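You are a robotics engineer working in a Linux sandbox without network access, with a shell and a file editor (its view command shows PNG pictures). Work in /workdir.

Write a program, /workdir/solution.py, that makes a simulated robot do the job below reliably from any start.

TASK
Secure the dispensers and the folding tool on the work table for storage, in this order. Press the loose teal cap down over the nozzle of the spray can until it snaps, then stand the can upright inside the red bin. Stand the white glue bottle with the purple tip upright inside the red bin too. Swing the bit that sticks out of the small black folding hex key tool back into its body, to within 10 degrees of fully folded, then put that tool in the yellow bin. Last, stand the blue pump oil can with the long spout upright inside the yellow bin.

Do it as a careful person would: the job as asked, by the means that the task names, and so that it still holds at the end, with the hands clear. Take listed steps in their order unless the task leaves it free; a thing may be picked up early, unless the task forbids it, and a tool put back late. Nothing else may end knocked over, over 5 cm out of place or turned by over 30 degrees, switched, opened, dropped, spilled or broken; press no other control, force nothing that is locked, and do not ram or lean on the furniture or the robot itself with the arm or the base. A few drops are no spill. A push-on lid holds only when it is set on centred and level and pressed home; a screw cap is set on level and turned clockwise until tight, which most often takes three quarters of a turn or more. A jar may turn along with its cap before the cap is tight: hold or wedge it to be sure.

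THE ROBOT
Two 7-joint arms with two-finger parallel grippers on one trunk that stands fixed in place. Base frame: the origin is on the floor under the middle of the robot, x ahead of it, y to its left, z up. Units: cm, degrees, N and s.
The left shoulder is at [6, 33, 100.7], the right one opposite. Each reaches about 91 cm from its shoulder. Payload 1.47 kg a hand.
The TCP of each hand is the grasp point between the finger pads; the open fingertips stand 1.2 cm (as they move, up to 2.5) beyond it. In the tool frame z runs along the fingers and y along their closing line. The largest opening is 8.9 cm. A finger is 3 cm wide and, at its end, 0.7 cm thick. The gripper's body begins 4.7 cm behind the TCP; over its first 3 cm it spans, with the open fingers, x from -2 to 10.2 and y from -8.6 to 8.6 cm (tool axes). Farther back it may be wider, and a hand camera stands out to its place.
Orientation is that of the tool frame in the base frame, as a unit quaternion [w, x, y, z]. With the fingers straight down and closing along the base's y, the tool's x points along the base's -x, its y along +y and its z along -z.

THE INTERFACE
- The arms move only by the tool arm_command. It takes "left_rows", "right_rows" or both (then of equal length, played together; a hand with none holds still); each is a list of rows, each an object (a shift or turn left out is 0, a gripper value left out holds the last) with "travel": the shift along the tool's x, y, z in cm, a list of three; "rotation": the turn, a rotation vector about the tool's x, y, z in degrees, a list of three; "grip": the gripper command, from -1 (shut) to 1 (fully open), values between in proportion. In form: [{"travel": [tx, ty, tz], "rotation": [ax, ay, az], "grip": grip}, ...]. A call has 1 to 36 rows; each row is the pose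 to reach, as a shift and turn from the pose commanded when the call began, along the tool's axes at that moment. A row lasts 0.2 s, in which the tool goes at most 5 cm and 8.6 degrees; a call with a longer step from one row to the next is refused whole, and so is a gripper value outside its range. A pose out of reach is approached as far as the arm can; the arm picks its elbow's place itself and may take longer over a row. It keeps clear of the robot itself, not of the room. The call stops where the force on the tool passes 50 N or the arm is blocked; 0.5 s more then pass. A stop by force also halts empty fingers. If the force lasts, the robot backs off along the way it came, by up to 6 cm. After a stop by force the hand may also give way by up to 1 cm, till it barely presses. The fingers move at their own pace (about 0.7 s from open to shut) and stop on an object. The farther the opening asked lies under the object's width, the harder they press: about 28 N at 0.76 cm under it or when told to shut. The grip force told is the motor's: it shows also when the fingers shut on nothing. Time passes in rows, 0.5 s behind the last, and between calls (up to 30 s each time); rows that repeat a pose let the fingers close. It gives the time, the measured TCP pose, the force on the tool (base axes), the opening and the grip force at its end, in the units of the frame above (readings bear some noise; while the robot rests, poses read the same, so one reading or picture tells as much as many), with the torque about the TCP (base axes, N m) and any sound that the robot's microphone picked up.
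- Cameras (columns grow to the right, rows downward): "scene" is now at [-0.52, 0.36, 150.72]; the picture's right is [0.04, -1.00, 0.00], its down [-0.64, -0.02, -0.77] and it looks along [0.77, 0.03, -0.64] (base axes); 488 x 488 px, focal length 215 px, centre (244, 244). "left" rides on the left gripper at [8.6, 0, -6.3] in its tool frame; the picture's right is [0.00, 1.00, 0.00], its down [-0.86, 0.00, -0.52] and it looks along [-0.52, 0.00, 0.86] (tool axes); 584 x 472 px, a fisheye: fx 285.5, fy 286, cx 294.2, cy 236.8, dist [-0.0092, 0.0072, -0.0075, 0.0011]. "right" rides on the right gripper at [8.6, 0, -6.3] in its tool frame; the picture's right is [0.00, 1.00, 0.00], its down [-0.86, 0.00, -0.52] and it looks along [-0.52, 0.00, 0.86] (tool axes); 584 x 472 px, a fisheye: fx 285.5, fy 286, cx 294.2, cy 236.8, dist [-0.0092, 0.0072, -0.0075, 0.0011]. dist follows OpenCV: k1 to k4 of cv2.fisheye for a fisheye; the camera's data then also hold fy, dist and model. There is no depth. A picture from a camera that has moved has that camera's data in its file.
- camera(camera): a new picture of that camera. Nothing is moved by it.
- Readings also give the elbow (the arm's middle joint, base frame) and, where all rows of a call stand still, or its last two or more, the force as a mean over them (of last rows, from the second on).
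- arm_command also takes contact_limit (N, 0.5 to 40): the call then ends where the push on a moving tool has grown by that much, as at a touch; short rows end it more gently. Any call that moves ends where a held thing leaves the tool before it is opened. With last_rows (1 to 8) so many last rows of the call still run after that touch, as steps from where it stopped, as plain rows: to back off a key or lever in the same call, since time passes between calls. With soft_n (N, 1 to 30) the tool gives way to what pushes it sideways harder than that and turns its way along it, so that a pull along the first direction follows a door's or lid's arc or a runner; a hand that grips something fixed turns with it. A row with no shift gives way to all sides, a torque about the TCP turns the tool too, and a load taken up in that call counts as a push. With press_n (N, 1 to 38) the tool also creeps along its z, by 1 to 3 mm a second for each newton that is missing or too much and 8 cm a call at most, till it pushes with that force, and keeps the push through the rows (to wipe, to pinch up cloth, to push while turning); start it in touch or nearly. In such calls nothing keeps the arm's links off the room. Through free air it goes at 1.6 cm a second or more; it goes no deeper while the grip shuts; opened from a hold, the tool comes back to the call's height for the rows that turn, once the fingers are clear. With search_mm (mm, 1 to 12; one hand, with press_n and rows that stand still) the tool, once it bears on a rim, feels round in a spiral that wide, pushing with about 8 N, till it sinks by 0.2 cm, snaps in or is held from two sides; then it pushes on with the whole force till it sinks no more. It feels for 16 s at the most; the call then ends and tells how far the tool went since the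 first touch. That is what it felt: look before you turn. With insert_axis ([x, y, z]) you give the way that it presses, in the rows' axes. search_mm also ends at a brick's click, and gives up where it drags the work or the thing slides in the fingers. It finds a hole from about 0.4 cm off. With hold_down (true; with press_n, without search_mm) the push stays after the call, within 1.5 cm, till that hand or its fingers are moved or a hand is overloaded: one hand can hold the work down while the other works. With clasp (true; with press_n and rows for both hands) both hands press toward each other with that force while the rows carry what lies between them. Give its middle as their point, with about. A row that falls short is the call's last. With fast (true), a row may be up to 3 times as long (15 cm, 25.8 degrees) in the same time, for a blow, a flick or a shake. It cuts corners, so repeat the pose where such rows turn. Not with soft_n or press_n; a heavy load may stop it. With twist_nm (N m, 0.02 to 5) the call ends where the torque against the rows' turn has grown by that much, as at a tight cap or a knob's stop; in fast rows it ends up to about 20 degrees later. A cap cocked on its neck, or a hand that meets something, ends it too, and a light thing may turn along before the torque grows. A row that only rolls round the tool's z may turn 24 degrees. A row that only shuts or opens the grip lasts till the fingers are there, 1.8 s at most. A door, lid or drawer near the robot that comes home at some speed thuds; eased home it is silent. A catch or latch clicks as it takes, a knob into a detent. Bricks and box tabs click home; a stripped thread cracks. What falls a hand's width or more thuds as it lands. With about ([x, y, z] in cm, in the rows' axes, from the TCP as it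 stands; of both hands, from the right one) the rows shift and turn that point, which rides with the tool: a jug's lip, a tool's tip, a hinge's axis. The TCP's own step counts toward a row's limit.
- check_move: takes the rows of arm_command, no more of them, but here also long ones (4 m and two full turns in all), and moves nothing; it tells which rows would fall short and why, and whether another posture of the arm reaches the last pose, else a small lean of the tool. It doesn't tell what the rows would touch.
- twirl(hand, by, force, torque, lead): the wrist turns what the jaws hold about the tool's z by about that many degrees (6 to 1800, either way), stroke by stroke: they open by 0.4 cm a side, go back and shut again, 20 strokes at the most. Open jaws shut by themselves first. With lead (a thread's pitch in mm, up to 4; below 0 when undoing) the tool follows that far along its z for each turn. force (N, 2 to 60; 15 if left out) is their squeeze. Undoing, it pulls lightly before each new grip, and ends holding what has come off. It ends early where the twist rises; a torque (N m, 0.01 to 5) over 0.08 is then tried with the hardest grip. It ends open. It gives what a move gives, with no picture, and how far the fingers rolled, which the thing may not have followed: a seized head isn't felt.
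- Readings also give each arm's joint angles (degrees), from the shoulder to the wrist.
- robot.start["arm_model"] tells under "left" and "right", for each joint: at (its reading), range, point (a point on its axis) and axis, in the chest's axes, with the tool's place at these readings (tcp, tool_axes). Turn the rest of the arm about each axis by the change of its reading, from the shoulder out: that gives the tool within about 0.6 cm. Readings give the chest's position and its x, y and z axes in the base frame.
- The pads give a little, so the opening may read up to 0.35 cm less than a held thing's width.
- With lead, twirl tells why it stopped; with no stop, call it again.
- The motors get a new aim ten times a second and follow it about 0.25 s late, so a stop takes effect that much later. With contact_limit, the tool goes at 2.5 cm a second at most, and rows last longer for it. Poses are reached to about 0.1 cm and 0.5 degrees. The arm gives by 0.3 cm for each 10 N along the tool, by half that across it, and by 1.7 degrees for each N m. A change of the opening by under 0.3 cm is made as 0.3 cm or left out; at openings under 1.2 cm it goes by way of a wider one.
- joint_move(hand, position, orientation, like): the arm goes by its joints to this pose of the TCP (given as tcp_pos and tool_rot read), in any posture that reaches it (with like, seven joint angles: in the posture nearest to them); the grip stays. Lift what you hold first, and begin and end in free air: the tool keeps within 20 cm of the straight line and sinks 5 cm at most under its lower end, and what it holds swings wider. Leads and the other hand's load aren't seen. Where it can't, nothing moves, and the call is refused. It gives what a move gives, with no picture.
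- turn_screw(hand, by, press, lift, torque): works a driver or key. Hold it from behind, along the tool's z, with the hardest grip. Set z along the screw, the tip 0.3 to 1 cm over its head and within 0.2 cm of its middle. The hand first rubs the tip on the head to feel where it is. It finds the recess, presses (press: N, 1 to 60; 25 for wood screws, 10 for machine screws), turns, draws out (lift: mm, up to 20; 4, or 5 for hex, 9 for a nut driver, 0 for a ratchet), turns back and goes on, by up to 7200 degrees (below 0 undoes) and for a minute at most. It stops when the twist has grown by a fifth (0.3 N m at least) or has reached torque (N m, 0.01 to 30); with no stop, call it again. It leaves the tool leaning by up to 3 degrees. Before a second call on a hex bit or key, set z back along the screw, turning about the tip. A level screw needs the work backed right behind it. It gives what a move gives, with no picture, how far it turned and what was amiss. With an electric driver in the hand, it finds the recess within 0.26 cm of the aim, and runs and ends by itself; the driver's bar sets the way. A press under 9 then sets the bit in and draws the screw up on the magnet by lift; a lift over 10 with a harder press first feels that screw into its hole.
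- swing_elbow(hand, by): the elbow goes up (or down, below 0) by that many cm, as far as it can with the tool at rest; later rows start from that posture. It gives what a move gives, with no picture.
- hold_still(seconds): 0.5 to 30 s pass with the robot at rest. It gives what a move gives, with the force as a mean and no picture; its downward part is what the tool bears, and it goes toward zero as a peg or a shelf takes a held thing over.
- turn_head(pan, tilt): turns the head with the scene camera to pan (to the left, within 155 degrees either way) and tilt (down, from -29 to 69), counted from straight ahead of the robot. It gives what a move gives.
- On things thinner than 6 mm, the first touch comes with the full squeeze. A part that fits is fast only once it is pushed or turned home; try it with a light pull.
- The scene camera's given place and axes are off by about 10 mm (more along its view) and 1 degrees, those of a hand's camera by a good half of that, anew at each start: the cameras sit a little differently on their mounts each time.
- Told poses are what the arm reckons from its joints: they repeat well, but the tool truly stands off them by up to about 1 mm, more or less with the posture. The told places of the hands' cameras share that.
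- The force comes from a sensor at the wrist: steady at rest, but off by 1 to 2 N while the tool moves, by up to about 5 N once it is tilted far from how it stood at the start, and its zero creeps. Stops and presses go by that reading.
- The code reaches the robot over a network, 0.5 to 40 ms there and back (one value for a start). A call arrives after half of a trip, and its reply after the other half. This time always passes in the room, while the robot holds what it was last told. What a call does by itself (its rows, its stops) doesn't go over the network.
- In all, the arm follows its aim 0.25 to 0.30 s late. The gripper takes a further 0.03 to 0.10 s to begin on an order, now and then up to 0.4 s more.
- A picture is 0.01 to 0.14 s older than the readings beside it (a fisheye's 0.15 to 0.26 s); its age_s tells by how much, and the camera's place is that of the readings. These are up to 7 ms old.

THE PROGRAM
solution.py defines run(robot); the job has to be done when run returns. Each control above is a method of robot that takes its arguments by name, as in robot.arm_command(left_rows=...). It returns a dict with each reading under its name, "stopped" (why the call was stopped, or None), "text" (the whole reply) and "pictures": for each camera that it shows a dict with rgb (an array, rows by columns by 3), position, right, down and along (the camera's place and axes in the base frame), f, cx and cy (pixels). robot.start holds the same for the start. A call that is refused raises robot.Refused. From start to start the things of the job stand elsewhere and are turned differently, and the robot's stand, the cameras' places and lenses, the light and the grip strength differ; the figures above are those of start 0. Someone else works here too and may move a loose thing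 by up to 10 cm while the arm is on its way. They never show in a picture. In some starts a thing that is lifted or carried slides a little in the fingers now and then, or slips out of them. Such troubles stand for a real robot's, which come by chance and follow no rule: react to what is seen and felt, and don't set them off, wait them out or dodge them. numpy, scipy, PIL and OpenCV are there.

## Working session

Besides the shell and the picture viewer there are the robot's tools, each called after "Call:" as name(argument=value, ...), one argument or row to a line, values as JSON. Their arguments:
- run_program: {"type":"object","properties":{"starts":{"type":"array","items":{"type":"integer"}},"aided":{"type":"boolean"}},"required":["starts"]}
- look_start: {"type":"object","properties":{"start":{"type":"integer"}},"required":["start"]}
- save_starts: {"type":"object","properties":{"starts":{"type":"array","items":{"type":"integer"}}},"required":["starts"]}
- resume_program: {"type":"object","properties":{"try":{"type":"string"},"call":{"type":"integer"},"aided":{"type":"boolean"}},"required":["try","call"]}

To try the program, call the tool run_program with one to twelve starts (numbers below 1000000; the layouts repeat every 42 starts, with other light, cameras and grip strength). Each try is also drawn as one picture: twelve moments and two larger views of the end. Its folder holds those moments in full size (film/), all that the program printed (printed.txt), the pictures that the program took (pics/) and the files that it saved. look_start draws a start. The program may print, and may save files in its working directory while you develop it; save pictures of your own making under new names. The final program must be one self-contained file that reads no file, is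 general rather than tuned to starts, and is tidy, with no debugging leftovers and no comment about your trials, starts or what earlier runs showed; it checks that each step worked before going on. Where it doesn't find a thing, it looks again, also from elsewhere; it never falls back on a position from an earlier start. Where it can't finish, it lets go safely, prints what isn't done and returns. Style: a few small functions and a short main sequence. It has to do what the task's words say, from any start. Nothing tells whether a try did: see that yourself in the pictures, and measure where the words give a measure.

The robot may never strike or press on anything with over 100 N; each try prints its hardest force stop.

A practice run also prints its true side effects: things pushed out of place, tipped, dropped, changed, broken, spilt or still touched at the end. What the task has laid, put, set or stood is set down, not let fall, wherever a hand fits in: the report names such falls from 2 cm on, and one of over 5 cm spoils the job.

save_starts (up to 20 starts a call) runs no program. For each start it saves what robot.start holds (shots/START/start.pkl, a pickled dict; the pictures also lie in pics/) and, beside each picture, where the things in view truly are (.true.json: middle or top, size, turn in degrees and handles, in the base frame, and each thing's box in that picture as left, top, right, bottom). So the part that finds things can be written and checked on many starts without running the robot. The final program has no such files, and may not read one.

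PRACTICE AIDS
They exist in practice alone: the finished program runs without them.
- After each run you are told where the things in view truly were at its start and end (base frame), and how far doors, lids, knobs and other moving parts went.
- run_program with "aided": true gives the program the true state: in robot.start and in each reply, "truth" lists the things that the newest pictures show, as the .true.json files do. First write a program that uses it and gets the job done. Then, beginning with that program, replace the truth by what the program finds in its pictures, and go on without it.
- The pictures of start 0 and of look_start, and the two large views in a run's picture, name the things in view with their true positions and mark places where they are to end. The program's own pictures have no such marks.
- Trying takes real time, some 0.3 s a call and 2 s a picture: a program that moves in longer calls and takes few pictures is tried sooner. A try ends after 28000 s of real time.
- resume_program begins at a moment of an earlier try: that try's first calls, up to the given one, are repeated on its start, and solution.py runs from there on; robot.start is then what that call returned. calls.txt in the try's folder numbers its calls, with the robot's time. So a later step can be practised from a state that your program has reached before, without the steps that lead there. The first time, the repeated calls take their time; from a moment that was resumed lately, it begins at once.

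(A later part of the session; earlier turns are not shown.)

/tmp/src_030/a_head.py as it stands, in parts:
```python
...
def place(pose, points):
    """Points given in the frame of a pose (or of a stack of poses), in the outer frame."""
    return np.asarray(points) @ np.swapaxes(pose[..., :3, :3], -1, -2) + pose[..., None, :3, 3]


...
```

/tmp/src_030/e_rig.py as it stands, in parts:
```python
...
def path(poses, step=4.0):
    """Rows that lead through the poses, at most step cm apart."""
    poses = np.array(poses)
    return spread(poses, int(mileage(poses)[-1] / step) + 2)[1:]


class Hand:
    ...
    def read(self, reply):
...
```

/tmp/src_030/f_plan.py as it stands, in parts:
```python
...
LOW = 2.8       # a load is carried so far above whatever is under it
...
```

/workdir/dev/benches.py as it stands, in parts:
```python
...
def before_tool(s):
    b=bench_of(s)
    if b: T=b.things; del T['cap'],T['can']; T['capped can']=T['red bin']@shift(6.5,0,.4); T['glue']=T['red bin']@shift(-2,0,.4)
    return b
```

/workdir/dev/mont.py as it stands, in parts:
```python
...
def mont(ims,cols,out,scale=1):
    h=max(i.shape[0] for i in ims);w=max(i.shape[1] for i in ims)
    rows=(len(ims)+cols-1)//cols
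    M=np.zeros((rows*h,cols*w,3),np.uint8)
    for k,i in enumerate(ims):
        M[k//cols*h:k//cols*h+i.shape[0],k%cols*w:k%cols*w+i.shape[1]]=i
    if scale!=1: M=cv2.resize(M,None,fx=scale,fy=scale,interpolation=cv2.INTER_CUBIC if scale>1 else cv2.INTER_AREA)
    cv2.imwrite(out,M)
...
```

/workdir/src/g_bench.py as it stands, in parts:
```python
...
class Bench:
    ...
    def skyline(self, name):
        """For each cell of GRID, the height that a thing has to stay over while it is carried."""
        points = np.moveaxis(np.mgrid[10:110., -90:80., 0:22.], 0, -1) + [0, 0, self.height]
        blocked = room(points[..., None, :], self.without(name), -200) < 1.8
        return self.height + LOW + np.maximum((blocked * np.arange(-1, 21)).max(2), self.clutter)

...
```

```bash
cd /workdir; cat dev/log.py dev/benches.py dev/t_stand.py dev/tool_only.py dev/drop3.py dev/drop.py dev/build.sh dev/ed.py dev/load.py dev/show.py dev/t_fold.py
```

```text
# development logging, wrapped round the program's functions
import pickle,time,traceback
np.set_printoptions(precision=2,suppress=True,linewidth=150)
LOG=open('log.txt','w'); TRUTH={}; KEYS={}; REC=[]; NOW=[0]; CALLS=[0]
def lg(*a):
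    print(f'[{CALLS[0]} {NOW[0]:.0f}s]',*a,file=LOG,flush=True)
def tname(t):
    n=t['name']
    if n=='parts bin': return 'yellow bin' if t['centre'][1]>20 else 'red bin'
    return {'lid':'cap','contact cleaner can':'can','glue bottle':'glue','oil can':'oil can','folding hex key tool':'tool'}.get(n)
def tpose(n):
    t=TRUTH.get('can' if n=='capped can' else n)
    if not t: return None
    P=shift(*t['centre'][:2],t['foot_top_z'][0])@turn(z=t['yaw'])
    return P@{'oil can':shift(2.9),'tool':turn(z=90),'red bin':turn(z=-90),'yellow bin':turn(z=-90)}.get(n,np.eye(4))
class Spy:
    def __init__(s,r): s.r=r; s.start=r.start; s.Refused=r.Refused; s.note(r.start,'start')
    def note(s,o,k):
        NOW[0]=o.get('time_s',NOW[0])
        for t in o.get('truth') or []:
            if t['name'].startswith('fold-out'): TRUTH['bit']=t
            if 'now' in t and 'key' in t['name']: KEYS[t['name']]=t['now']
            if 'centre' in t and 'size' in t and tname(t): TRUTH[tname(t)]=t
        st=o.get('stopped'); hd=o['text'].partition('heard:')[2].strip()
        if st and 'changed by as much' not in st or hd: lg('  !!',k,st and st[:60],hd.split('\n')[0])
        for w in ('short','out of reach'):
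            if w in o['text']: lg('  !! text',[l for l in o['text'].split('\n') if w in l][0][:200]); break
    def __getattr__(s,k):
        def f(**kw):
            try: o=getattr(s.r,k)(**kw)
            except s.r.Refused as e: CALLS[0]+=1; lg('  !! refused',k,str(e)[:300]); raise
            CALLS[0]+=1; s.note(o,k); return o
        return f
_View=View.__init__
def _vi(s,picture,mount,opening,load=None):
    _View(s,picture,mount,opening,load); s.args=(picture,np.array(mount),opening,load); s.call=CALLS[0]
View.__init__=_vi
_rem=View.remount
def _rm(s,m): _rem(s,m); s.mount=np.array(m)
View.remount=_rm
_rec=recognise
def recognise(name,views,height,area,taken,expected=None):
    p,q=_rec(name,views,height,area,taken,expected); T=tpose(name); e=''
    if T is not None: e=f"err {(p-T)[:2,3]}"+('' if name in ROUND else f" {(yaw_of(p)-yaw_of(T)+180)%360-180:.1f}")+f" ttilt {TRUTH['can' if name=='capped can' else name]['tilt']}"
    f='' if name in ROUND else f"face {facing(name,p,views):.2f}/{facing(name,p@turn(z=180),views):.2f} yaw {yaw_of(p):.0f} tilt {np.degrees(np.arccos(min(1,p[2,2]))):.0f}"
    if name=='tool': f+=f' bit {bit_sign(views,p):.2f} keys {key_sign(views,p,-1):.2f}'
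    lg(f'  see {name} n{len(views)} q {q:.2f} {p[:3,3]}',f,'' if expected is None else f'moved {apart(p,expected):.1f}',e)
    REC.append(dict(name=name,calls=[v.call for v in views],height=height,area=area,taken=taken,expected=expected,true=T,truth=dict(TRUTH),pose=p,q=q))
    for v in views: VIEWS[v.call]=(v.args[0],v.mount,*v.args[2:])
    return p,q
VIEWS={}
def wrap(name,fmt=None):
    f=globals()[name]
    def g(*a,**k):
        t=time.process_time()
        try: r=f(*a,**k)
        except Exception as e:
            lg(name,'raised',repr(e)); raise
        lg(name,fmt(r,*a) if fmt else '',f'({time.process_time()-t:.0f}s)'); return r
    globals()[name]=g
def hs(h): return f"{h.side[0]} {h.pose[:3,3]} w {h.opening} F {h.force} q {np.round(h.reply[h.side+'_joint angles']).astype(int)}"
def gi(n,g): return [k for k,x in enumerate(GRASPS[n]+TAIL_GRASPS) if x.pose is g.pose]
wrap('plan',lambda r,b,n,spots,*a:f"{n} {spots.__name__} "+(f"{r[0].side} grasp {gi(n,r[1])} gap {room(place(r[2],hand_points(r[1].width+2))[None],b.without(n),b.wall)[0]:.1f}" if r else 'NONE'))
wrap('pick',lambda r,b,n,h,*a:hs(h)); wrap('carry',lambda r,b,h,*a:hs(h)); wrap('set_down',lambda r,b,h,*a:f'{r} {hs(h)}')
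wrap('press_cap',lambda r,b:str(b.heard('snap'))); wrap('fold',lambda r,b,*a:f"{r} bit {TRUTH.get('bit',{}).get('now')} keys {list(KEYS.values())} depth {np.array(sum((getattr(h,'depths',[]) for h in b.hands),[]))}"); wrap('make_room'); wrap('put_home',lambda r,*a:str(r)); wrap('put_aside')
_ch=check_hold
def check_hold(b,h,*k):
    n,g=h.load; T=tpose(n)
    lg('  hold',n,h.side[0],'w',h.opening,'F',h.force,'z',round(h.pose[2,3]-g.pose[2,3]-b.height,2))
    return _ch(b,h,*k)
_wt=way_to
def way_to(b,h,goal):
    rows=_wt(b,h,goal); f=(rows@np.linalg.inv(h.load[1].pose))[:,:3,3]-[b.area[0],0,b.height]
    lg(f"  way {h.load[0]} rows {len(rows)} high {(f[:,2]>6).sum()} top {f[:,2].max():.0f} x {f[0,0]:.0f}/{f[:,0].max():.0f}/{f[-1,0]:.0f} m {h.arm.solve(rows)[1].min():.0f}"); return rows
_lg=let_go
def let_go(b,h,*a,**k):
    lg('  let_go',h.load[0],'w',h.opening,'z',round(height_of(b,h),2),'at',h.pose[:2,3]); return _lg(b,h,*a,**k)
_sv=Bench.survey
def _s(b):
    _sv(b); lg('height',round(b.height,2),'area',np.array(b.area),'free',len(b.free),[h.mount for h in b.hands])
Bench.survey=_s
_run=run
def run(robot):
    t=time.time()
    try: _run(Spy(robot))
    except Exception: traceback.print_exc(file=LOG); LOG.flush(); raise
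    finally:
        lg('real',round(time.time()-t)); pickle.dump((REC,VIEWS),open('rec.pkl','wb'))
_rf=recognise_fallen
MID={'glue':(0,0,8.75),'oil can':(-2.9,0,9.3),'capped can':(0,0,8.1),'cap':(0,0,2.3),'tool':(0,0,1.1)}
def recognise_fallen(name,views,*a):
    p,q=_rf(name,views,*a); t=TRUTH.get('can' if name=='capped can' else name)
    lg(f'  see fallen {name} n{len(views)} q {q:.2f} lean {lean_of(p):.0f}',t and f"ttilt {t['tilt']} err {place(p,[MID[name]])[0]-t['centre']}"); return p,q
wrap('plan_righting',lambda r,b,n:r and f"{n} {r[0].side} w {r[1].width} tilts {(180-lean_of(r[2][[0,3,-1]])).round()} slope {np.degrees(np.arcsin(r[2][0,2,1])):.0f} m {r[0].arm.solve(r[2])[1].min():.0f}")
wrap('drag',lambda r,b,n,h,p,pull:f'{h.side} pull {pull[:2,3]} tilt {180-lean_of(p):.0f}'); wrap('plan_folding',lambda r,b,h,up:f'up {up} frame {r[2][:3,3]} x {r[2][:3,0]}'); wrap('grab',lambda r,b,n,h,*a:hs(h)); wrap('stand_up')
_rf2=recognise_fallen
def recognise_fallen(name,views,height,area):
    REC.append(dict(name=name,fallen=True,calls=[v.call for v in views],height=height,area=area,truth=dict(TRUTH),t=TRUTH.get('can' if name=='capped can' else name),true=None))
    for v in views: VIEWS[v.call]=(v.args[0],v.mount,*v.args[2:])
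    return _rf2(name,views,height,area)
exec(open('/workdir/dev/load.py').read())
import os
class R: start=pickle.load(open('/workdir/shots/1/start.pkl','rb'))
def bench_of(s):
    """the bench after the survey of a start"""
    f=f'/tmp/bench_{s}.pkl'; b=Bench(R)
    if not os.path.exists(f):
        runs=[d for d in sorted(glob.glob(f'/workdir/runs/0[23]*_start{s}')) if os.path.exists(d+'/rec.pkl')]
        if not runs: return None
        REC,views=rec(runs[-1].split('/')[-1]); r=REC[0]; b.height=H=r['height']; b.area=r['area']; b.wall=b.area[2]-7; b.things={r['name']:r['pose'] for r in REC[:7]}
        V=views(r); x,y=GRID.transpose(2,0,1); b.clutter,b.free=b.measure_clutter(V),b.free_spots(share(V,'wood',np.dstack([x,y,0*x+H]))>.35)
        pickle.dump({k:v for k,v in vars(b).items() if k!='hands'},open(f,'wb'))
    vars(b).update(pickle.load(open(f,'rb'))); return b
def before_tool(s):
    b=bench_of(s)
    if b: T=b.things; del T['cap'],T['can']; T['capped can']=T['red bin']@shift(6.5,0,.4); T['glue']=T['red bin']@shift(-2,0,.4)
    return b
exec(open('/workdir/dev/benches.py').read())
def sweep_of(rise):
    return np.array([shift(*HINGE) @ shift(ahead, 0, up) @ turn(y=rise-90) @ shift(z=-finger_reach(0)) for ahead, up in (
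    (13, 1), (7, 4.2), (3.2, 4.2), (3.2, 0), (2.9, -1.3), (2.3, -2.3), (1.2, -3), (-1, -3.2), (-3.2, -3))])
def best(b,h,g,rise,sky,lim):
    o=b.other(h); S=sweep_of(rise); pushes=S[[0,2,5,-1]]
    spots=b.free[(b.free[:,0]>b.area[0]+8)&(b.free[:,0]<b.area[0]+30)&(abs(b.free[:,1]-15)<18)]
    L=np.array([shift(*p,b.height)@turn(z=-90*h.arm.sign+yaw) for p in spots for yaw in range(-lim,lim+1,15)])
    L=L[h.arm.solve(L@g.pose)[1]>5]
    if not len(L): return 99,''
    hs=place(g.pose,hand_points(4.1)[::6]); ps=np.vstack(place(pushes[2:],hand_points(0)[::6])); out=[]
    for p in (60,75,90):
        F=L@shift(-4.1)@turn(y=-p)@shift(4.1)
        lift=np.maximum(shortfall(F,np.vstack([hs[hs[:,2]>2.5],ps]),sky),0); F[:,2,3]+=lift
        m=np.min([h.arm.solve(F@g.pose)[1]]+[o.arm.solve(F@q)[1] for q in pushes[[0,3]]],0)
        c=lift+np.maximum(b.area[0]+14-L[:,0,3],0)/2+3*np.maximum(8-m,0); k=np.argmin(c)
        out.append((c[k],f"{lift[k]:4.1f} p{p} y{yaw_of(L[k])+90*h.arm.sign:3.0f} x{L[k,0,3]-b.area[0]:2.0f} m{m[k]:2.0f}"))
    return min(out)
for s in map(int,sys.argv[1:]):
    b=before_tool(s)
    if not b: continue
    sky=b.skyline('tool')-LOW+.5; g=GRASPS['tool'][7]
    print(f'{s:2d}',' | '.join(best(b,h,g,rise,sky,lim)[1].ljust(22) for h,rise,lim in ((b.hands[0],35,45),(b.hands[0],20,45),(b.hands[1],20,45),(b.hands[0],20,15),(b.hands[0],10,45))),flush=True)

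# experiment: the tool alone
def _run(robot):
    b=Bench(robot); b.survey()
    try: stow(b,'tool')
    except Trouble as e: print('trouble',e)
    clear_hands(b)

# experiment: drop the tool until it lies on its back or edge, then fold and stow it
def _drop(b,name,rng):
    b.locate(name); found=plan(b,name,spare_spots)
    if not found: print(name,'no plan'); return False
    h,g=found[:2]; pick(b,name,*found); goal=best_goal(b,h,spare_spots); carry(b,h,shift(z=LOW)@goal); sky=b.skyline(name); sk=skin_of(name,g,g.width+2)
    for _ in range(600):
        P=shift(z=rng.uniform(4,14))@goal@turn(*rng.normal(0,[50,60,20]))
        lean=lean_of(P@np.linalg.inv(g.pose))
        if 70<lean<130 and shortfall(P[None],sk,sky)[0]<0 and h.arm.solve(spread(np.array([h.pose,P]),6))[1].min()>5: break
    else: P=shift(z=18)@goal
    h.glide(shift(z=P[2,3]-h.pose[2,3]+3)@h.pose,shift(z=3)@P,P); z=height_of(b,h)
    h.grip(8.8); h.robot.hold_still(seconds=2); let_go(b,h); b.views_over(name,6.5)
    T=TRUTH[name]
    print(name,f'from {z:.0f} lean {lean:.0f} ->',T['tilt'],T['centre'],'moved',np.round(np.array(T['centre'][:2])-P[:2,3]),TRUTH.get('bit',{}).get('now'),'call',CALLS[0])
    return T['tilt']<15
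def _run(robot):
    b=Bench(robot); b.survey(); rng=np.random.default_rng(int(abs(b.things['glue'][1,3])*1000))
    try:
        for k in range(4):
            with contextlib.suppress(Lost):
                if not _drop(b,'tool',rng): break
        stow(b,'tool')
    except Trouble as e: print('trouble',e)
    clear_hands(b)

# experiment: topple things, then stand them up
def _truth(b,name):
    t=TRUTH.get('can' if name=='capped can' else name)
    return t and f"tilt {t['tilt']} c {t['centre']}"
def _topple(b,name,rng):
    b.locate(name); at_bin=rng.random()<.45 and name!='cap'
    direct=at_bin and plan(b,name,True); found=direct or plan(b,name,spare_spots)
    if not found: print(name,'no plan'); return
    h,g=found[:2]; pick(b,name,*found); goal=best_goal(b,h,bool(direct))
    if direct:
        rows=way_to(b,h,shift(z=LOW)@goal); z=(rows@np.linalg.inv(g.pose))[:,2,3]-b.height; hi=np.flatnonzero(z>7)
        k=rng.choice(hi) if len(hi) else len(rows)//2
        h.follow(rows[:k+1]); let_go(b,h); return 'bin'
    carry(b,h,shift(z=LOW)@goal); T=h.pose@np.linalg.inv(g.pose); P=None
    for _ in range(60):
        a=rng.uniform(-180,180); F=shift(*T[:3,3])@turn(z=a); t={'cap':62,'tool':66}.get(name,38)
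        if name=='cap':  F=shift(*T[:3,3])@turn(z=yaw_of(h.pose)+rng.choice([0,180]))
        Q=F@turn(y=t)@np.linalg.inv(F)@h.pose; Q[2,3]+=b.height+1.5-min(place(Q@np.linalg.inv(g.pose),BULK[name])[:,2].min(),place(Q,hand_points(g.width+2))[:,2].min())
        tip=place(F,[(19 if name not in('cap','tool') else 6,0,3)])[0]
        if tip[0]>b.area[0]+3 and h.arm.solve(Q[None])[1][0]>5 and room(place(Q[None],hand_points(6)),b.without(name),b.wall)[0]>1 and room(place(F[None],np.linspace((0,0,3),(17,0,3),9)),b.without(name),b.wall)[0]>1: P=Q; break
    if P is not None: h.glide(P,step=2)
    h.grip(min(8.89,g.width+3)); h.robot.hold_still(seconds=1); let_go(b,h,backward=True); return 'table'
def _recover(b,name):
    for k in range(4):
        if name!='cap': b.locate('red bin')
        V=b.locate(name); b.hands[0].rest(); lean=lean_of(b.things[name])
        print(f'   {name} seen lean {lean:.0f} n{len(V)}','BIN' if b.stowed(name) else '',_truth(b,name),f'call {CALLS[0]}')
        t=TRUTH.get('can' if name=='capped can' else name)
        REC.append(dict(name=name,drop=True,calls=[v.call for v in V],height=b.height,front=b.area[0],truth=dict(TRUTH),t=t,true=None,things=dict(b.things)))
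        if lean<FALLEN: return k
        with contextlib.suppress(Lost):
            f=plan_righting(b,name)
            stand_up(b,name,*f) if f else make_room(b,name)
    raise Trouble('still down')
def _run(robot):
    b=Bench(robot); b.survey(); rng=np.random.default_rng(int(abs(b.things['glue'][1,3])*1000))
    for name in NAMES:
        try:
            if name=='capped can': cap_can(b)
            print(name,_topple(b,name,rng)); _recover(b,name)
        except Trouble as e:
            print(name,'trouble',e); clear_hands(b)
            if name in('cap','capped can'): return
NAMES=('glue','oil can','capped can')
#!/bin/bash
# build.sh dev|final
cd /workdir; cat src/*.py > solution.py
[ "$1" = dev ] && { echo; echo; cat dev/log.py; } >> solution.py
python -m pyflakes solution.py 2>/dev/null; python -m py_compile solution.py && wc -l solution.py
import sys
def sub(f,a,b):
    f='/workdir/src/'+f.removesuffix('.py')+'.py'; s=open(f).read(); assert s.count(a)==1,(f,s.count(a),a); open(f,'w').write(s.replace(a,b))
def between(f,a,z,b):
    f='/workdir/src/'+f.removesuffix('.py')+'.py'; s=open(f).read(); i=s.index(a); j=s.index(z,i+1) if z else len(s); open(f,'w').write(s[:i]+b+s[j:])
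exec(open('/workdir/dev/x.py').read())
from mont import mont
def survey(s):
    S,AT=pickle.load(open(f'/workdir/runs/009_start{s}/S.pkl','rb')); T=truthpose(AT)
    V=[]
    for h in ('left','right'):
        vs=[View(x,np.zeros(6),8.9) for x in S if x['hand']==h]
        calibrate(vs); V+=vs
    return V,T
def rectify(v,P,xr,zr,res=.05):
    x,z=np.meshgrid(np.arange(*xr,res),np.arange(*zr,res)[::-1])
    pts=place(P,np.dstack([x,0*x,z]))
    im=(sample(v.rgb,v.project(pts))[...,::-1]*255).astype(np.uint8).copy()
    for k in range(int(xr[0]),int(xr[1])+1):
        if k%2==0: cv2.line(im,(int((k-xr[0])/res),0),(int((k-xr[0])/res),6 if k else 20),(255,255,255))
    for k in range(int(zr[0]),int(zr[1])+1):
        if k%2==0: cv2.line(im,(0,int((zr[1]-k)/res)),(6 if k else 20,int((zr[1]-k)/res)),(255,255,255))
    return im
def rec(run):
    REC,VIEWS=pickle.load(open(f'/workdir/runs/{run}/rec.pkl','rb')); cache={}
    def views(r): 
        for c in r['calls']:
            if c not in cache: cache[c]=View(*VIEWS[c])
        return [cache[c] for c in r['calls']]
    return REC,views
def u8(x):
    x=np.clip(x,0,1)*255
    return (x[...,::-1] if x.ndim==3 else np.dstack([x]*3)).astype(np.uint8).copy()
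# show.py scale  run:index-or-call ...   : crops with the true (green) and the found (magenta) outline
exec(open('/workdir/dev/load.py').read())
ims=[]
for a in sys.argv[1:]:
    run,call=a.split(':'); REC,views=rec(run)
    for r in [r for r in REC if r['calls'][-1]==int(call)]:
        for v in views(r)[:2]:
            T=r['true'] if r['true'] is not None else r['pose']; n=r['name']; zc={'tool':1,'cap':2}.get(n,8); c=v.project(place(T,[[0,0,zc]]))[0]
            h=int(285/np.linalg.norm(v.origin-place(T,[[0,0,zc]])[0])*(20 if 'bin' in n else 13 if n=='oil can' else 9)); k=400/(2*h)
            M=np.array([[k,0,200-k*c[0]],[0,k,200-k*c[1]]])
            im=cv2.warpAffine(u8(v.rgb*(.6+.4*v.seen[...,None])*1.3),M,(400,400),flags=cv2.INTER_CUBIC)
            mk=cv2.warpAffine(u8(v.masks[OUTLINES[n][0][0]]*.6+.2*v.seen),M,(400,400))
            for P,col in ((T,(0,255,0)),(r['pose'],(255,0,255))):
              for _,pts in OUTLINES[n]:
                for p in v.project(place(P,contour(v,P,pts)))[::2]:
                    for i in (im,mk): cv2.circle(i,tuple(int(a) for a in M@[*p,1]),1,col,-1)
            ims+=[im,mk]
mont(ims[:12],4,'/tmp/m.png')
exec(open('/workdir/dev/load.py').read())
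class R: start=pickle.load(open('/workdir/shots/1/start.pkl','rb'))
import os
up=int(sys.argv[1])
for run in sys.argv[2:]:
    REC,views=rec(run); r=REC[0]; b=Bench(R); b.height=H=r['height']; b.area=r['area']; b.wall=b.area[2]-7; b.things={r['name']:r['pose'] for r in REC[:7]}
    f=f'/tmp/clut_{run}.pkl'
    if not os.path.exists(f):
        V=views(r); x,y=GRID.transpose(2,0,1); pickle.dump((b.measure_clutter(V),b.free_spots(share(V,'wood',np.dstack([x,y,0*x+H]))>.35)),open(f,'wb'))
    b.clutter,b.free=pickle.load(open(f,'rb'))
    T=b.things; del T['cap'],T['can']; T['capped can']=T['red bin']@shift(6.5); T['glue']=T['red bin']@shift(-2); b.upturned=bool(up)
    p=plan(b,'tool',folding_spots,TAIL_GRASPS if up else None)
    if not p:
        print(run,'no plan',T['tool'][:2,3],round(yaw_of(T['tool'])),end=' -> '); h,g,pose=plan(b,'tool',spare_spots); h.load='tool',g; h.pose=pose
        T['tool']=best_goal(b,h,spare_spots)@np.linalg.inv(g.pose); p=plan(b,'tool',folding_spots,TAIL_GRASPS if up else None)
        print(T['tool'][:2,3],round(yaw_of(T['tool'])))
        if not p: continue
    h,g,pose=p; h.load='tool',g; h.pose=shift(z=LOW)@pose; t=time.time()
    level,hold,frame=plan_folding(b,h); t=time.time()-t; o=b.other(h)
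    r0=way_to(b,h,level); z0=max(height_of(b,type('H',(),dict(pose=p,load=h.load))) for p in r0); m0=h.arm.solve(r0)[1].min(); h.pose=level
    rows=way_to(b,h,hold); z=[height_of(b,type('H',(),dict(pose=p,load=h.load))) for p in rows]; m1=h.arm.solve(rows)[1].min()
    h.pose=hold; end=best_goal(b,h,spare_spots); rows2=way_to(b,h,shift(z=LOW)@end); T['tool']=end@np.linalg.inv(g.pose); p2=plan(b,'tool',homes)
    print(run[4:],h.side[0],f"g x{g.pose[0,3]:.1f} phi {np.degrees(np.arcsin(-g.pose[0,2])):.0f} | rows {len(r0)} z {z0:.0f} m {m0:.0f} | at {frame[0,3]-b.area[0]:.0f},{frame[1,3]:.0f} low {z[-1]:.0f} max {max(z):.0f} pitch {np.degrees(np.arcsin(frame[2,0])):.0f} yaw {np.degrees(np.arctan2(-frame[0,1],frame[1,1])):.0f} tilts {180-lean_of(hold):.0f} {180-lean_of(frame@SWEEP[0]):.0f} m {h.arm.solve(hold[None])[1][0]:.0f} {o.arm.solve(frame@SWEEP)[1].min():.0f} rows {len(rows)} m {m1:.0f} | rows {len(rows2)} m {h.arm.solve(rows2)[1].min():.0f} {t:.0f}s home {p2 and p2[0].side}",flush=True)
```

```bash
cd /workdir; cat dev/x.py | head -40; cat dev/mont.py; cat > dev/t_sky.py <<'E'
exec(open('/workdir/dev/benches.py').read())
ims=[]
for s in map(int,sys.argv[1:]):
    b=before_tool(s)
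    if not b: continue
    sky=b.skyline('tool')-LOW-b.height
    im=cv2.applyColorMap(np.uint8(np.clip(sky*12,0,255)),cv2.COLORMAP_JET); im[sky<.5]=(90,90,90)
    im[:int(b.area[0]-10)]=0; im[:,:int(b.area[2]+90)]=0
    for p in b.free: im[int(p[0]-10),int(p[1]+90)]=255
    for p in place(b.things['tool'],np.linspace((-4,0,0),(8,0,0),13)): im[int(p[0]-10),int(p[1]+90)]=(255,0,255)
    im=cv2.resize(im[10:95,30:160][::-1,::-1],None,fx=3.5,fy=3.5,interpolation=cv2.INTER_NEAREST); cv2.putText(im,f'{s} front {b.area[0]:.0f}',(5,15),0,.5,(255,255,255)); cv2.line(im,(int(70*3.5),0),(int(70*3.5),300),(255,255,255)); ims.append(im)
mont(ims,3,'/tmp/m.png')
E
python dev/t_sky.py 0 1 2 5 6 7 14 16 21 22 26 29
```

```text
# experiment harness: loads the source pieces
import glob,pickle,sys,time
for _f in sorted(glob.glob('/workdir/src/*.py')): exec(compile(open(_f).read(),_f,'exec'))
np.set_printoptions(precision=2,suppress=True,linewidth=150)
sys.path.insert(0,'/workdir/dev')
def truthpose(AT):
    T={}
    for t in AT:
        if 'centre' not in t or 'yaw' not in t: continue
        c=t['centre']; P=shift(c[0],c[1],t['foot_top_z'][0])@turn(z=t['yaw']); n=t['name']
        if n=='parts bin': T['yellow bin' if c[1]>20 else 'red bin']=P@turn(z=-90)
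        if n=='lid': T['cap']=P
        if n=='contact cleaner can': T['can']=P
        if n=='glue bottle': T['glue']=P
        if n=='oil can': T['oil can']=P@shift(2.9)
        if n=='folding hex key tool': T['tool']=P@turn(z=90)
    return T
def say(h,tag=''):
    r=h.reply; print(tag,h.side,h.pose[:3,3],'F',h.force,'w',h.opening,'gf',r[h.side+'_grip_force'],'q',np.round(r[h.side+'_joint angles']),r['stopped'],[l for l in r['text'].split('\n') if 'ound' in l or 'lick' in l])
def at(p,R):
    return shift(*p)@R
def boot(robot):
    L,R=Hand(robot,'left'),Hand(robot,'right'); AT=list(robot.start.get('truth',[]))
    for h,sg in ((L,1),(R,-1)):
        h.glide(shift(z=max(0,112-h.pose[2,3]))@h.pose)
        h.swing(shift(45,sg*33,112)@pointing(0,15))
        h.rest(); AT+=robot.camera(camera=h.side).get('truth',[])+h.reply.get('truth',[])
    h.rest(); AT+=h.reply.get('truth',[])
    return L,R,truthpose(AT)
def tell(h,*names):
    h.look(); h.rest()
    for t in h.reply.get('truth',[]):
        if any(n in t['name'] for n in names): print('   T',t['name'],t.get('centre'),t.get('yaw'),t.get('tilt'),t.get('foot_top_z'),{k:v for k,v in t.items() if k not in('name','centre','yaw','tilt','foot_top_z','box','size','handles')})
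def say(h,tag=''):
    r=h.reply; print(tag,h.side[0],h.pose[:3,3],'F',h.force,'w',h.opening,'gf',r[h.side+'_grip_force'],(r['stopped'] or '')[:60].replace('stopped in ',''),[l for l in r['text'].split('\n') if 'heard' in l] or '')
import sys,cv2,numpy as np
def mont(ims,cols,out,scale=1):
    h=max(i.shape[0] for i in ims);w=max(i.shape[1] for i in ims)
    rows=(len(ims)+cols-1)//cols
    M=np.zeros((rows*h,cols*w,3),np.uint8)
    for k,i in enumerate(ims):
        M[k//cols*h:k//cols*h+i.shape[0],k%cols*w:k%cols*w+i.shape[1]]=i
    if scale!=1: M=cv2.resize(M,None,fx=scale,fy=scale,interpolation=cv2.INTER_CUBIC if scale>1 else cv2.INTER_AREA)
    cv2.imwrite(out,M)
if __name__=='__main__':
    out=sys.argv[1];cols=int(sys.argv[2]);sc=float(sys.argv[3])
    mont([cv2.imread(f) for f in sys.argv[4:]],cols,out,sc)
```

View /tmp/m.png

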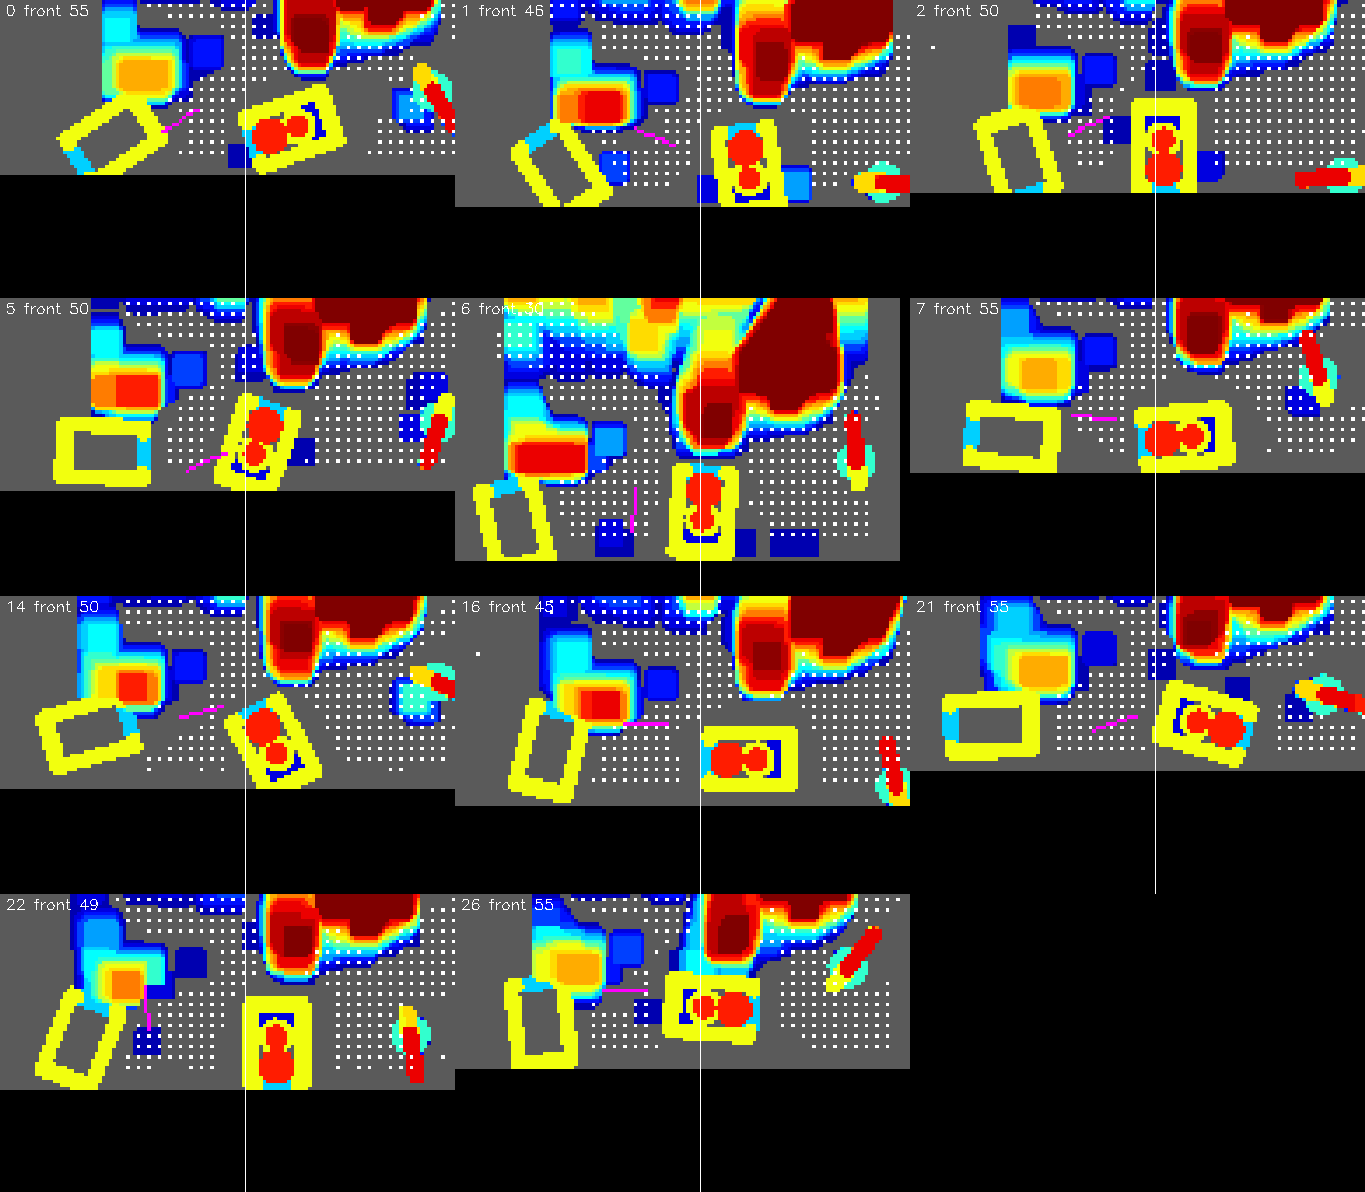

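View /workdir/start0/pics/000_scene.png

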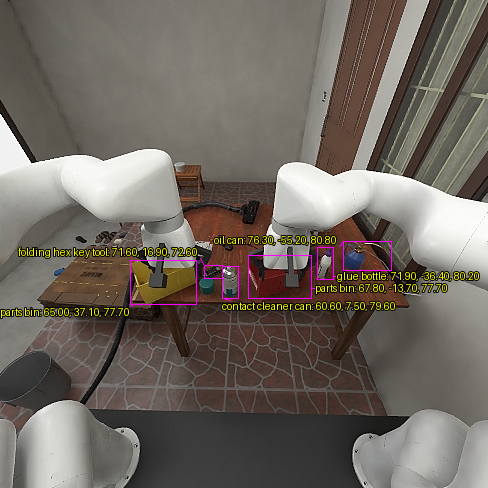

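```bash
cd /workdir; cat > dev/t_reopen.py <<'E'
import pickle,glob,re,os
for d in sorted(glob.glob('/workdir/runs/02[6-9]*')+glob.glob('/workdir/runs/030*')):
    if not os.path.exists(d+'/rec.pkl'): continue
    try: REC,_=pickle.load(open(d+'/rec.pkl','rb'))
    except Exception: continue
    ev=[(r['calls'][-1],f"see bit={r['truth'].get('bit',{}).get('now')} tilt={r['truth'].get('tool',{}).get('tilt')}") for r in REC if r['name']=='tool' and not r.get('fallen') and len(r['calls'])>1]
    top=None
    for l in open(d+'/log.txt'):
        m=re.match(r'\[(\d+) ',l)
        if not m: continue
        c=int(m[1])
        if 'way tool' in l: top=l.split('top')[1].split()[0]
        if 'let_go tool' in l:
            w=float(l.split(' w ')[1].split()[0]); ev.append((c,('LOST' if w<1 else 'put')+' z'+l.split(' z ')[1].split()[0]+f' top{top}'))
        if '] fold ' in l: ev.append((c,'FOLD '+l.split('] fold ')[1][:18]))
        if 'thud' in l: ev.append((c,'thud'))
    ev.sort(key=lambda e:e[0]); s=' | '.join(e[1].replace('see ','') for e in ev)
    if 'FOLD' in s and 'LOST' in s[s.index('FOLD'):]: print(d[-11:],s[s.index('FOLD'):],'\n')
E
python dev/t_reopen.py
```

```text
026_start21 FOLD raised Lost('the t | bit=169.7 tilt=1 | LOST z3.76 topNone | FOLD raised Lost('the t | bit=176.0 tilt=1 | thud | LOST z29.81 topNone | FOLD raised Lost('the t | bit=9.6 tilt=90 | bit=9.6 tilt=90 | bit=9.6 tilt=90 | bit=9.6 tilt=90 | bit=9.6 tilt=90 

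/030_start2 FOLD True bit 0.0 keys  | put z-0.04 top17 | bit=0.0 tilt=1 | LOST z2.77 top17 | bit=0.9 tilt=1 | LOST z2.85 top6 | FOLD raised Lost('the t | bit=2.7 tilt=1 | LOST z3.85 top4 | FOLD raised Lost('the t | bit=5.1 tilt=90 | bit=5.1 tilt=90 | bit=6.1 tilt=1 | FOLD True bit 1.0 keys  | put z0.04 top19 | bit=1.0 tilt=1 | put z0.13 top17 | bit=1.3 tilt=1 

030_start21 FOLD True bit 0.0 keys  | thud | thud | LOST z4.02 top17 | bit=7.7 tilt=179 | bit=7.7 tilt=179 | bit=7.7 tilt=179 | bit=7.7 tilt=179 | bit=7.7 tilt=179 

030_start25 FOLD True bit 1.9 keys  | put z0.02 top18 | bit=1.9 tilt=1 | LOST z8.43 top17 | bit=4.6 tilt=1 | LOST z2.83 top4 | FOLD raised Lost('the t | bit=9.8 tilt=1 | LOST z2.82 top3 | FOLD raised Lost('the t | bit=9.1 tilt=1 | FOLD True bit 0.0 keys  | put z-0.05 top18 | bit=0.0 tilt=1 | put z0.1 top17 | bit=0.1 tilt=1 

030_start26 FOLD True bit 0.0 keys  | put z-0.1 top11 | bit=0.0 tilt=1 | LOST z15.76 top17 | bit=-0.0 tilt=179 | put z-0.01 top11 | bit=-0.0 tilt=179 | bit=-0.0 tilt=179 | LOST z2.8 top11 | bit=-0.0 tilt=179 | bit=-0.0 tilt=179 | LOST z7.67 top12 | bit=2.3 tilt=1 | bit=2.3 tilt=1 | thud | LOST z8.78 top9 | FOLD raised Lost('the t | bit=12.0 tilt=1 | FOLD True bit 0.0 keys  | thud | LOST z4.29 top15 | bit=0.5 tilt=90 | bit=0.5 tilt=90 | bit=-0.0 tilt=179 | bit=-0.0 tilt=179 | bit=-0.0 tilt=179 | bit=-0.0 tilt=179 | put z-0.01 top16 | bit=-0.0 tilt=179 | FOLD True bit -0.0 keys | put z0.02 top9 

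/030_start7 FOLD False bit 31.5 key | put z0.08 top17 | bit=13.2 tilt=0 | LOST z4.75 top5 | FOLD raised Lost('the t | bit=6.5 tilt=1 | FOLD True bit 6.7 keys  | put z0.56 top19 | bit=6.7 tilt=1 | put z0.18 top17 | bit=6.8 tilt=1 
```

```bash
cd /workdir; grep -h -o '!! text.*' runs/02[2-9]*/log.txt runs/030*/log.txt | cut -c1-150 | sed 's/[0-9.]\+/N/g' | sort | uniq -c | sort -rn | head; grep '!! text\|refused' runs/02[4-9]*/log.txt runs/030*/log.txt | cut -c1-230 | head -40; echo; grep -n 'glue\|!!' runs/030_start1/log.txt | cut -c1-200 | tail -42
```

```text
     17 !! text right hand out of reach, approached as far as the arm can: row N (row N: the arm would meet the other arm; short by N cm and N degrees)
     16 !! text left hand out of reach, approached as far as the arm can: row N (row N: the arm is stretched; short by N cm and N degrees)
      3 !! text right hand out of reach, approached as far as the arm can: row N (row N: the arm is stretched; short by N cm and N degrees)
      1 !! text left hand out of reach, approached as far as the arm can: row N (row N: the arm would meet the other arm; short by N cm and N degrees)
runs/025_start10/log.txt:[229 337s]   !! refused joint_move it found no way there; nothing moved
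runs/025_start10/log.txt:[230 340s]   !! text left hand out of reach, approached as far as the arm can: row 14 (row 14: the arm is stretched; short by 2.4 cm and 1.0 degrees)
runs/025_start10/log.txt:[233 342s]   !! refused joint_move it found no way there; nothing moved
runs/025_start10/log.txt:[234 342s]   !! text left hand out of reach, approached as far as the arm can: row 1 (row 1: the arm is stretched; short by 2.4 cm and 1.0 degrees)
runs/025_start10/log.txt:[237 343s]   !! refused joint_move it found no way there; nothing moved
runs/025_start10/log.txt:[238 346s]   !! text left hand out of reach, approached as far as the arm can: row 1 (row 1: the arm is stretched; short by 3.3 cm and 2.0 degrees)
runs/025_start10/log.txt:[241 347s]   !! refused joint_move it found no way there; nothing moved
runs/025_start10/log.txt:[242 349s]   !! text left hand out of reach, approached as far as the arm can: row 1 (row 1: the arm is stretched; short by 1.9 cm and 1.0 degrees)
runs/025_start5/log.txt:[167 243s]   !! text left hand out of reach, approached as far as the arm can: row 4 (row 4: the arm is stretched; short by 1.2 cm and 0.0 degrees)
runs/025_start5/log.txt:[168 244s]   !! text left hand out of reach, approached as far as the arm can: row 2 (row 2: the arm is stretched; short by 1.8 cm and 0.0 degrees)
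runs/026_start0/log.txt:[174 239s]   !! refused joint_move it found no way there; nothing moved
runs/026_start0/log.txt:[192 284s]   !! refused joint_move it found no way there; nothing moved
runs/026_start14/log.txt:[174 241s]   !! refused joint_move it found no way there; nothing moved
runs/026_start14/log.txt:[193 293s]   !! refused joint_move it found no way there; nothing moved
runs/026_start14/log.txt:[194 300s]   !! text left hand out of reach, approached as far as the arm can: row 29 (row 29: the arm is stretched; short by 0.3 cm and 7.0 degrees)
runs/026_start14/log.txt:[195 300s]   !! refused arm_command row 1 steps farther than a row can; nothing moved
runs/026_start17/log.txt:[220 313s]   !! refused joint_move it found no way there; nothing moved
runs/026_start17/log.txt:[238 359s]   !! refused joint_move it found no way there; nothing moved
runs/026_start19/log.txt:[181 249s]   !! refused joint_move it found no way there; nothing moved
runs/026_start19/log.txt:[199 296s]   !! refused joint_move it found no way there; nothing moved
runs/026_start20/log.txt:[148 211s]   !! text right hand out of reach, approached as far as the arm can: row 3 (row 3: the arm is stretched; short by 2.2 cm and 0.0 degrees)
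runs/026_start21/log.txt:[225 319s]   !! refused joint_move it found no way there; nothing moved
runs/026_start21/log.txt:[243 362s]   !! refused joint_move it found no way there; nothing moved
runs/026_start23/log.txt:[180 249s]   !! refused joint_move it found no way there; nothing moved
runs/026_start23/log.txt:[198 292s]   !! refused joint_move it found no way there; nothing moved
runs/026_start24/log.txt:[180 257s]   !! refused joint_move it found no way there; nothing moved
runs/026_start24/log.txt:[198 306s]   !! refused joint_move it found no way there; nothing moved
runs/030_start16/log.txt:[176 260s]   !! refused joint_move it found no way there; nothing moved
runs/030_start16/log.txt:[177 264s]   !! text right hand out of reach, approached as far as the arm can: row 14 (row 14: the arm would meet the other arm; short by 3.8 cm and 4.0 degrees)
runs/030_start16/log.txt:[178 265s]   !! text right hand out of reach, approached as far as the arm can: row 1 (row 1: the arm would meet the other arm; short by 1.8 cm and 1.0 degrees)
runs/030_start16/log.txt:[179 266s]   !! text right hand out of reach, approached as far as the arm can: row 1 (row 1: the arm would meet the other arm; short by 0.7 cm and 1.0 degrees)
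runs/030_start16/log.txt:[180 267s]   !! text right hand out of reach, approached as far as the arm can: row 1 (row 1: the arm would meet the other arm; short by 3.8 cm and 3.0 degrees)
runs/030_start16/log.txt:[181 268s]   !! text right hand out of reach, approached as far as the arm can: row 2 (row 2: the arm would meet the other arm; short by 0.4 cm and 0.0 degrees)
runs/030_start16/log.txt:[182 269s]   !! text right hand out of reach, approached as far as the arm can: row 1 (row 1: the arm would meet the other arm; short by 3.3 cm and 2.0 degrees)
runs/030_start16/log.txt:[183 270s]   !! text right hand out of reach, approached as far as the arm can: row 1 (row 1: the arm would meet the other arm; short by 4.3 cm and 2.0 degrees)
runs/030_start16/log.txt:[184 271s]   !! text right hand out of reach, approached as far as the arm can: row 1 (row 1: the arm would meet the other arm; short by 3.9 cm and 2.0 degrees)
runs/030_start16/log.txt:[185 271s]   !! refused arm_command the rows must be a list of 1 to 36 entries
runs/030_start16/log.txt:[189 282s]   !! text left hand out of reach, approached as far as the arm can: row 4 (row 4: the arm would meet the other arm; short by 2.8 cm and 0.0 degrees)
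runs/030_start2/log.txt:[410 702s]   !! text left hand out of reach, approached as far as the arm can: row 2 (row 2: the arm is stretched; short by 0.9 cm and 0.0 degrees)
runs/030_start2/log.txt:[413 706s]   !! text left hand out of reach, approached as far as the arm can: row 1 (row 1: the arm is stretched; short by 1.3 cm and 0.0 degrees)

4:[43 50s]   see glue n10 q 0.68 [ 50.06 -35.62  71.64] face 0.36/0.36 yaw -86 tilt 0  err [ 0.06 -0.12] -2.3 ttilt 0
29:[83 110s]   !! arm_command stopped in row 26 (left hand): the force on the tool changed snap
53:[131 179s]   see glue n2 q 0.79 [ 50.01 -35.6   71.64] face 0.41/0.41 yaw -83 tilt 0 moved 0.0 err [ 0.01 -0.1 ] 0.7 ttilt 0
54:[131 179s]   see fallen glue n2 q 0.48 lean 27 ttilt 0 err [-2.5  -0.46  0.62]
55:[131 179s] plan glue homes right grasp [0] gap 2.1 (1s)
56:[136 194s]   see glue n1 q 0.78 [ 50.12 -35.48  71.64] face 0.62/0.62 yaw -85 tilt 0 moved 0.2 err [0.12 0.02] -1.0 ttilt 0
58:[138 199s]   hold glue r w 4.13 F [ 0.4 -0.4  0.4] z -0.02
59:[139 200s]   hold glue r w 4.13 F [-0.3  0.  -2.7] z 2.8
61:[139 200s]   hold glue r w 4.13 F [-0.3  0.  -2.7] z 2.8
64:[141 201s]   way glue rows 17 high 16 top 21 x 4/18/7 m 29
65:[142 204s]   !! arm_command stopped in row 9 (right hand): the held thing left the tool; 
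66:[142 204s]   hold glue r w 0.0 F [-0.1 -0.1  0.1] z 15.67
67:[143 205s]   let_go glue w 0.0 z 15.64 at [ 63.2  -25.16]
68:[145 207s] carry raised Lost('the glue is not in the fingers')
69:[145 207s] put_home raised Lost('the glue is not in the fingers')
71:[157 218s]   see glue n2 q 0.16 [ 74.15 -23.11  71.64] face 0.00/0.00 yaw -78 tilt 0 moved 11.1 err [1.85 4.39] -15.5 ttilt 86
72:[157 218s]   see fallen glue n2 q 0.82 lean 77 ttilt 86 err [ 0.61 -0.   -0.38]
73:[163 226s]   see glue n4 q 0.19 [ 73.45 -22.95  71.64] face 0.12/0.12 yaw 66 tilt 0 moved 11.8 err [1.15 4.55] 128.7 ttilt 86
74:[163 226s]   see fallen glue n4 q 0.84 lean 81 ttilt 86 err [ 0.44 -0.01  0.01]
75:[163 226s] plan_righting glue right w 3 tilts [ 9. 50. 90.] slope -0 m 30 (4s)
77:[172 254s]   !! arm_command stopped in row 6 (right hand): the held thing left the tool; 
78:[172 254s]   let_go glue w 0.0 z 0.41 at [ 68.81 -27.88]
81:[187 270s]   see glue n2 q 0.34 [ 68.57 -23.9   71.64] face 0.53/0.53 yaw -97 tilt 0 moved 8.4 err [-0.13 -0.7 ] -71.2 ttilt 90
82:[187 270s]   see fallen glue n2 q 0.68 lean 95 ttilt 90 err [ 0.41  0.2  -0.15]
83:[193 279s]   see glue n4 q 0.15 [ 65.32 -30.5   71.64] face -0.12/-0.12 yaw 152 tilt 0 moved 0.5 err [-3.38 -7.3 ] 177.7 ttilt 90
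84:[193 279s]   see fallen glue n4 q 0.71 lean 91 ttilt 90 err [0.35 0.04 0.39]
86:[193 279s] make_room raised Trouble('no hand can get at the glue')
```

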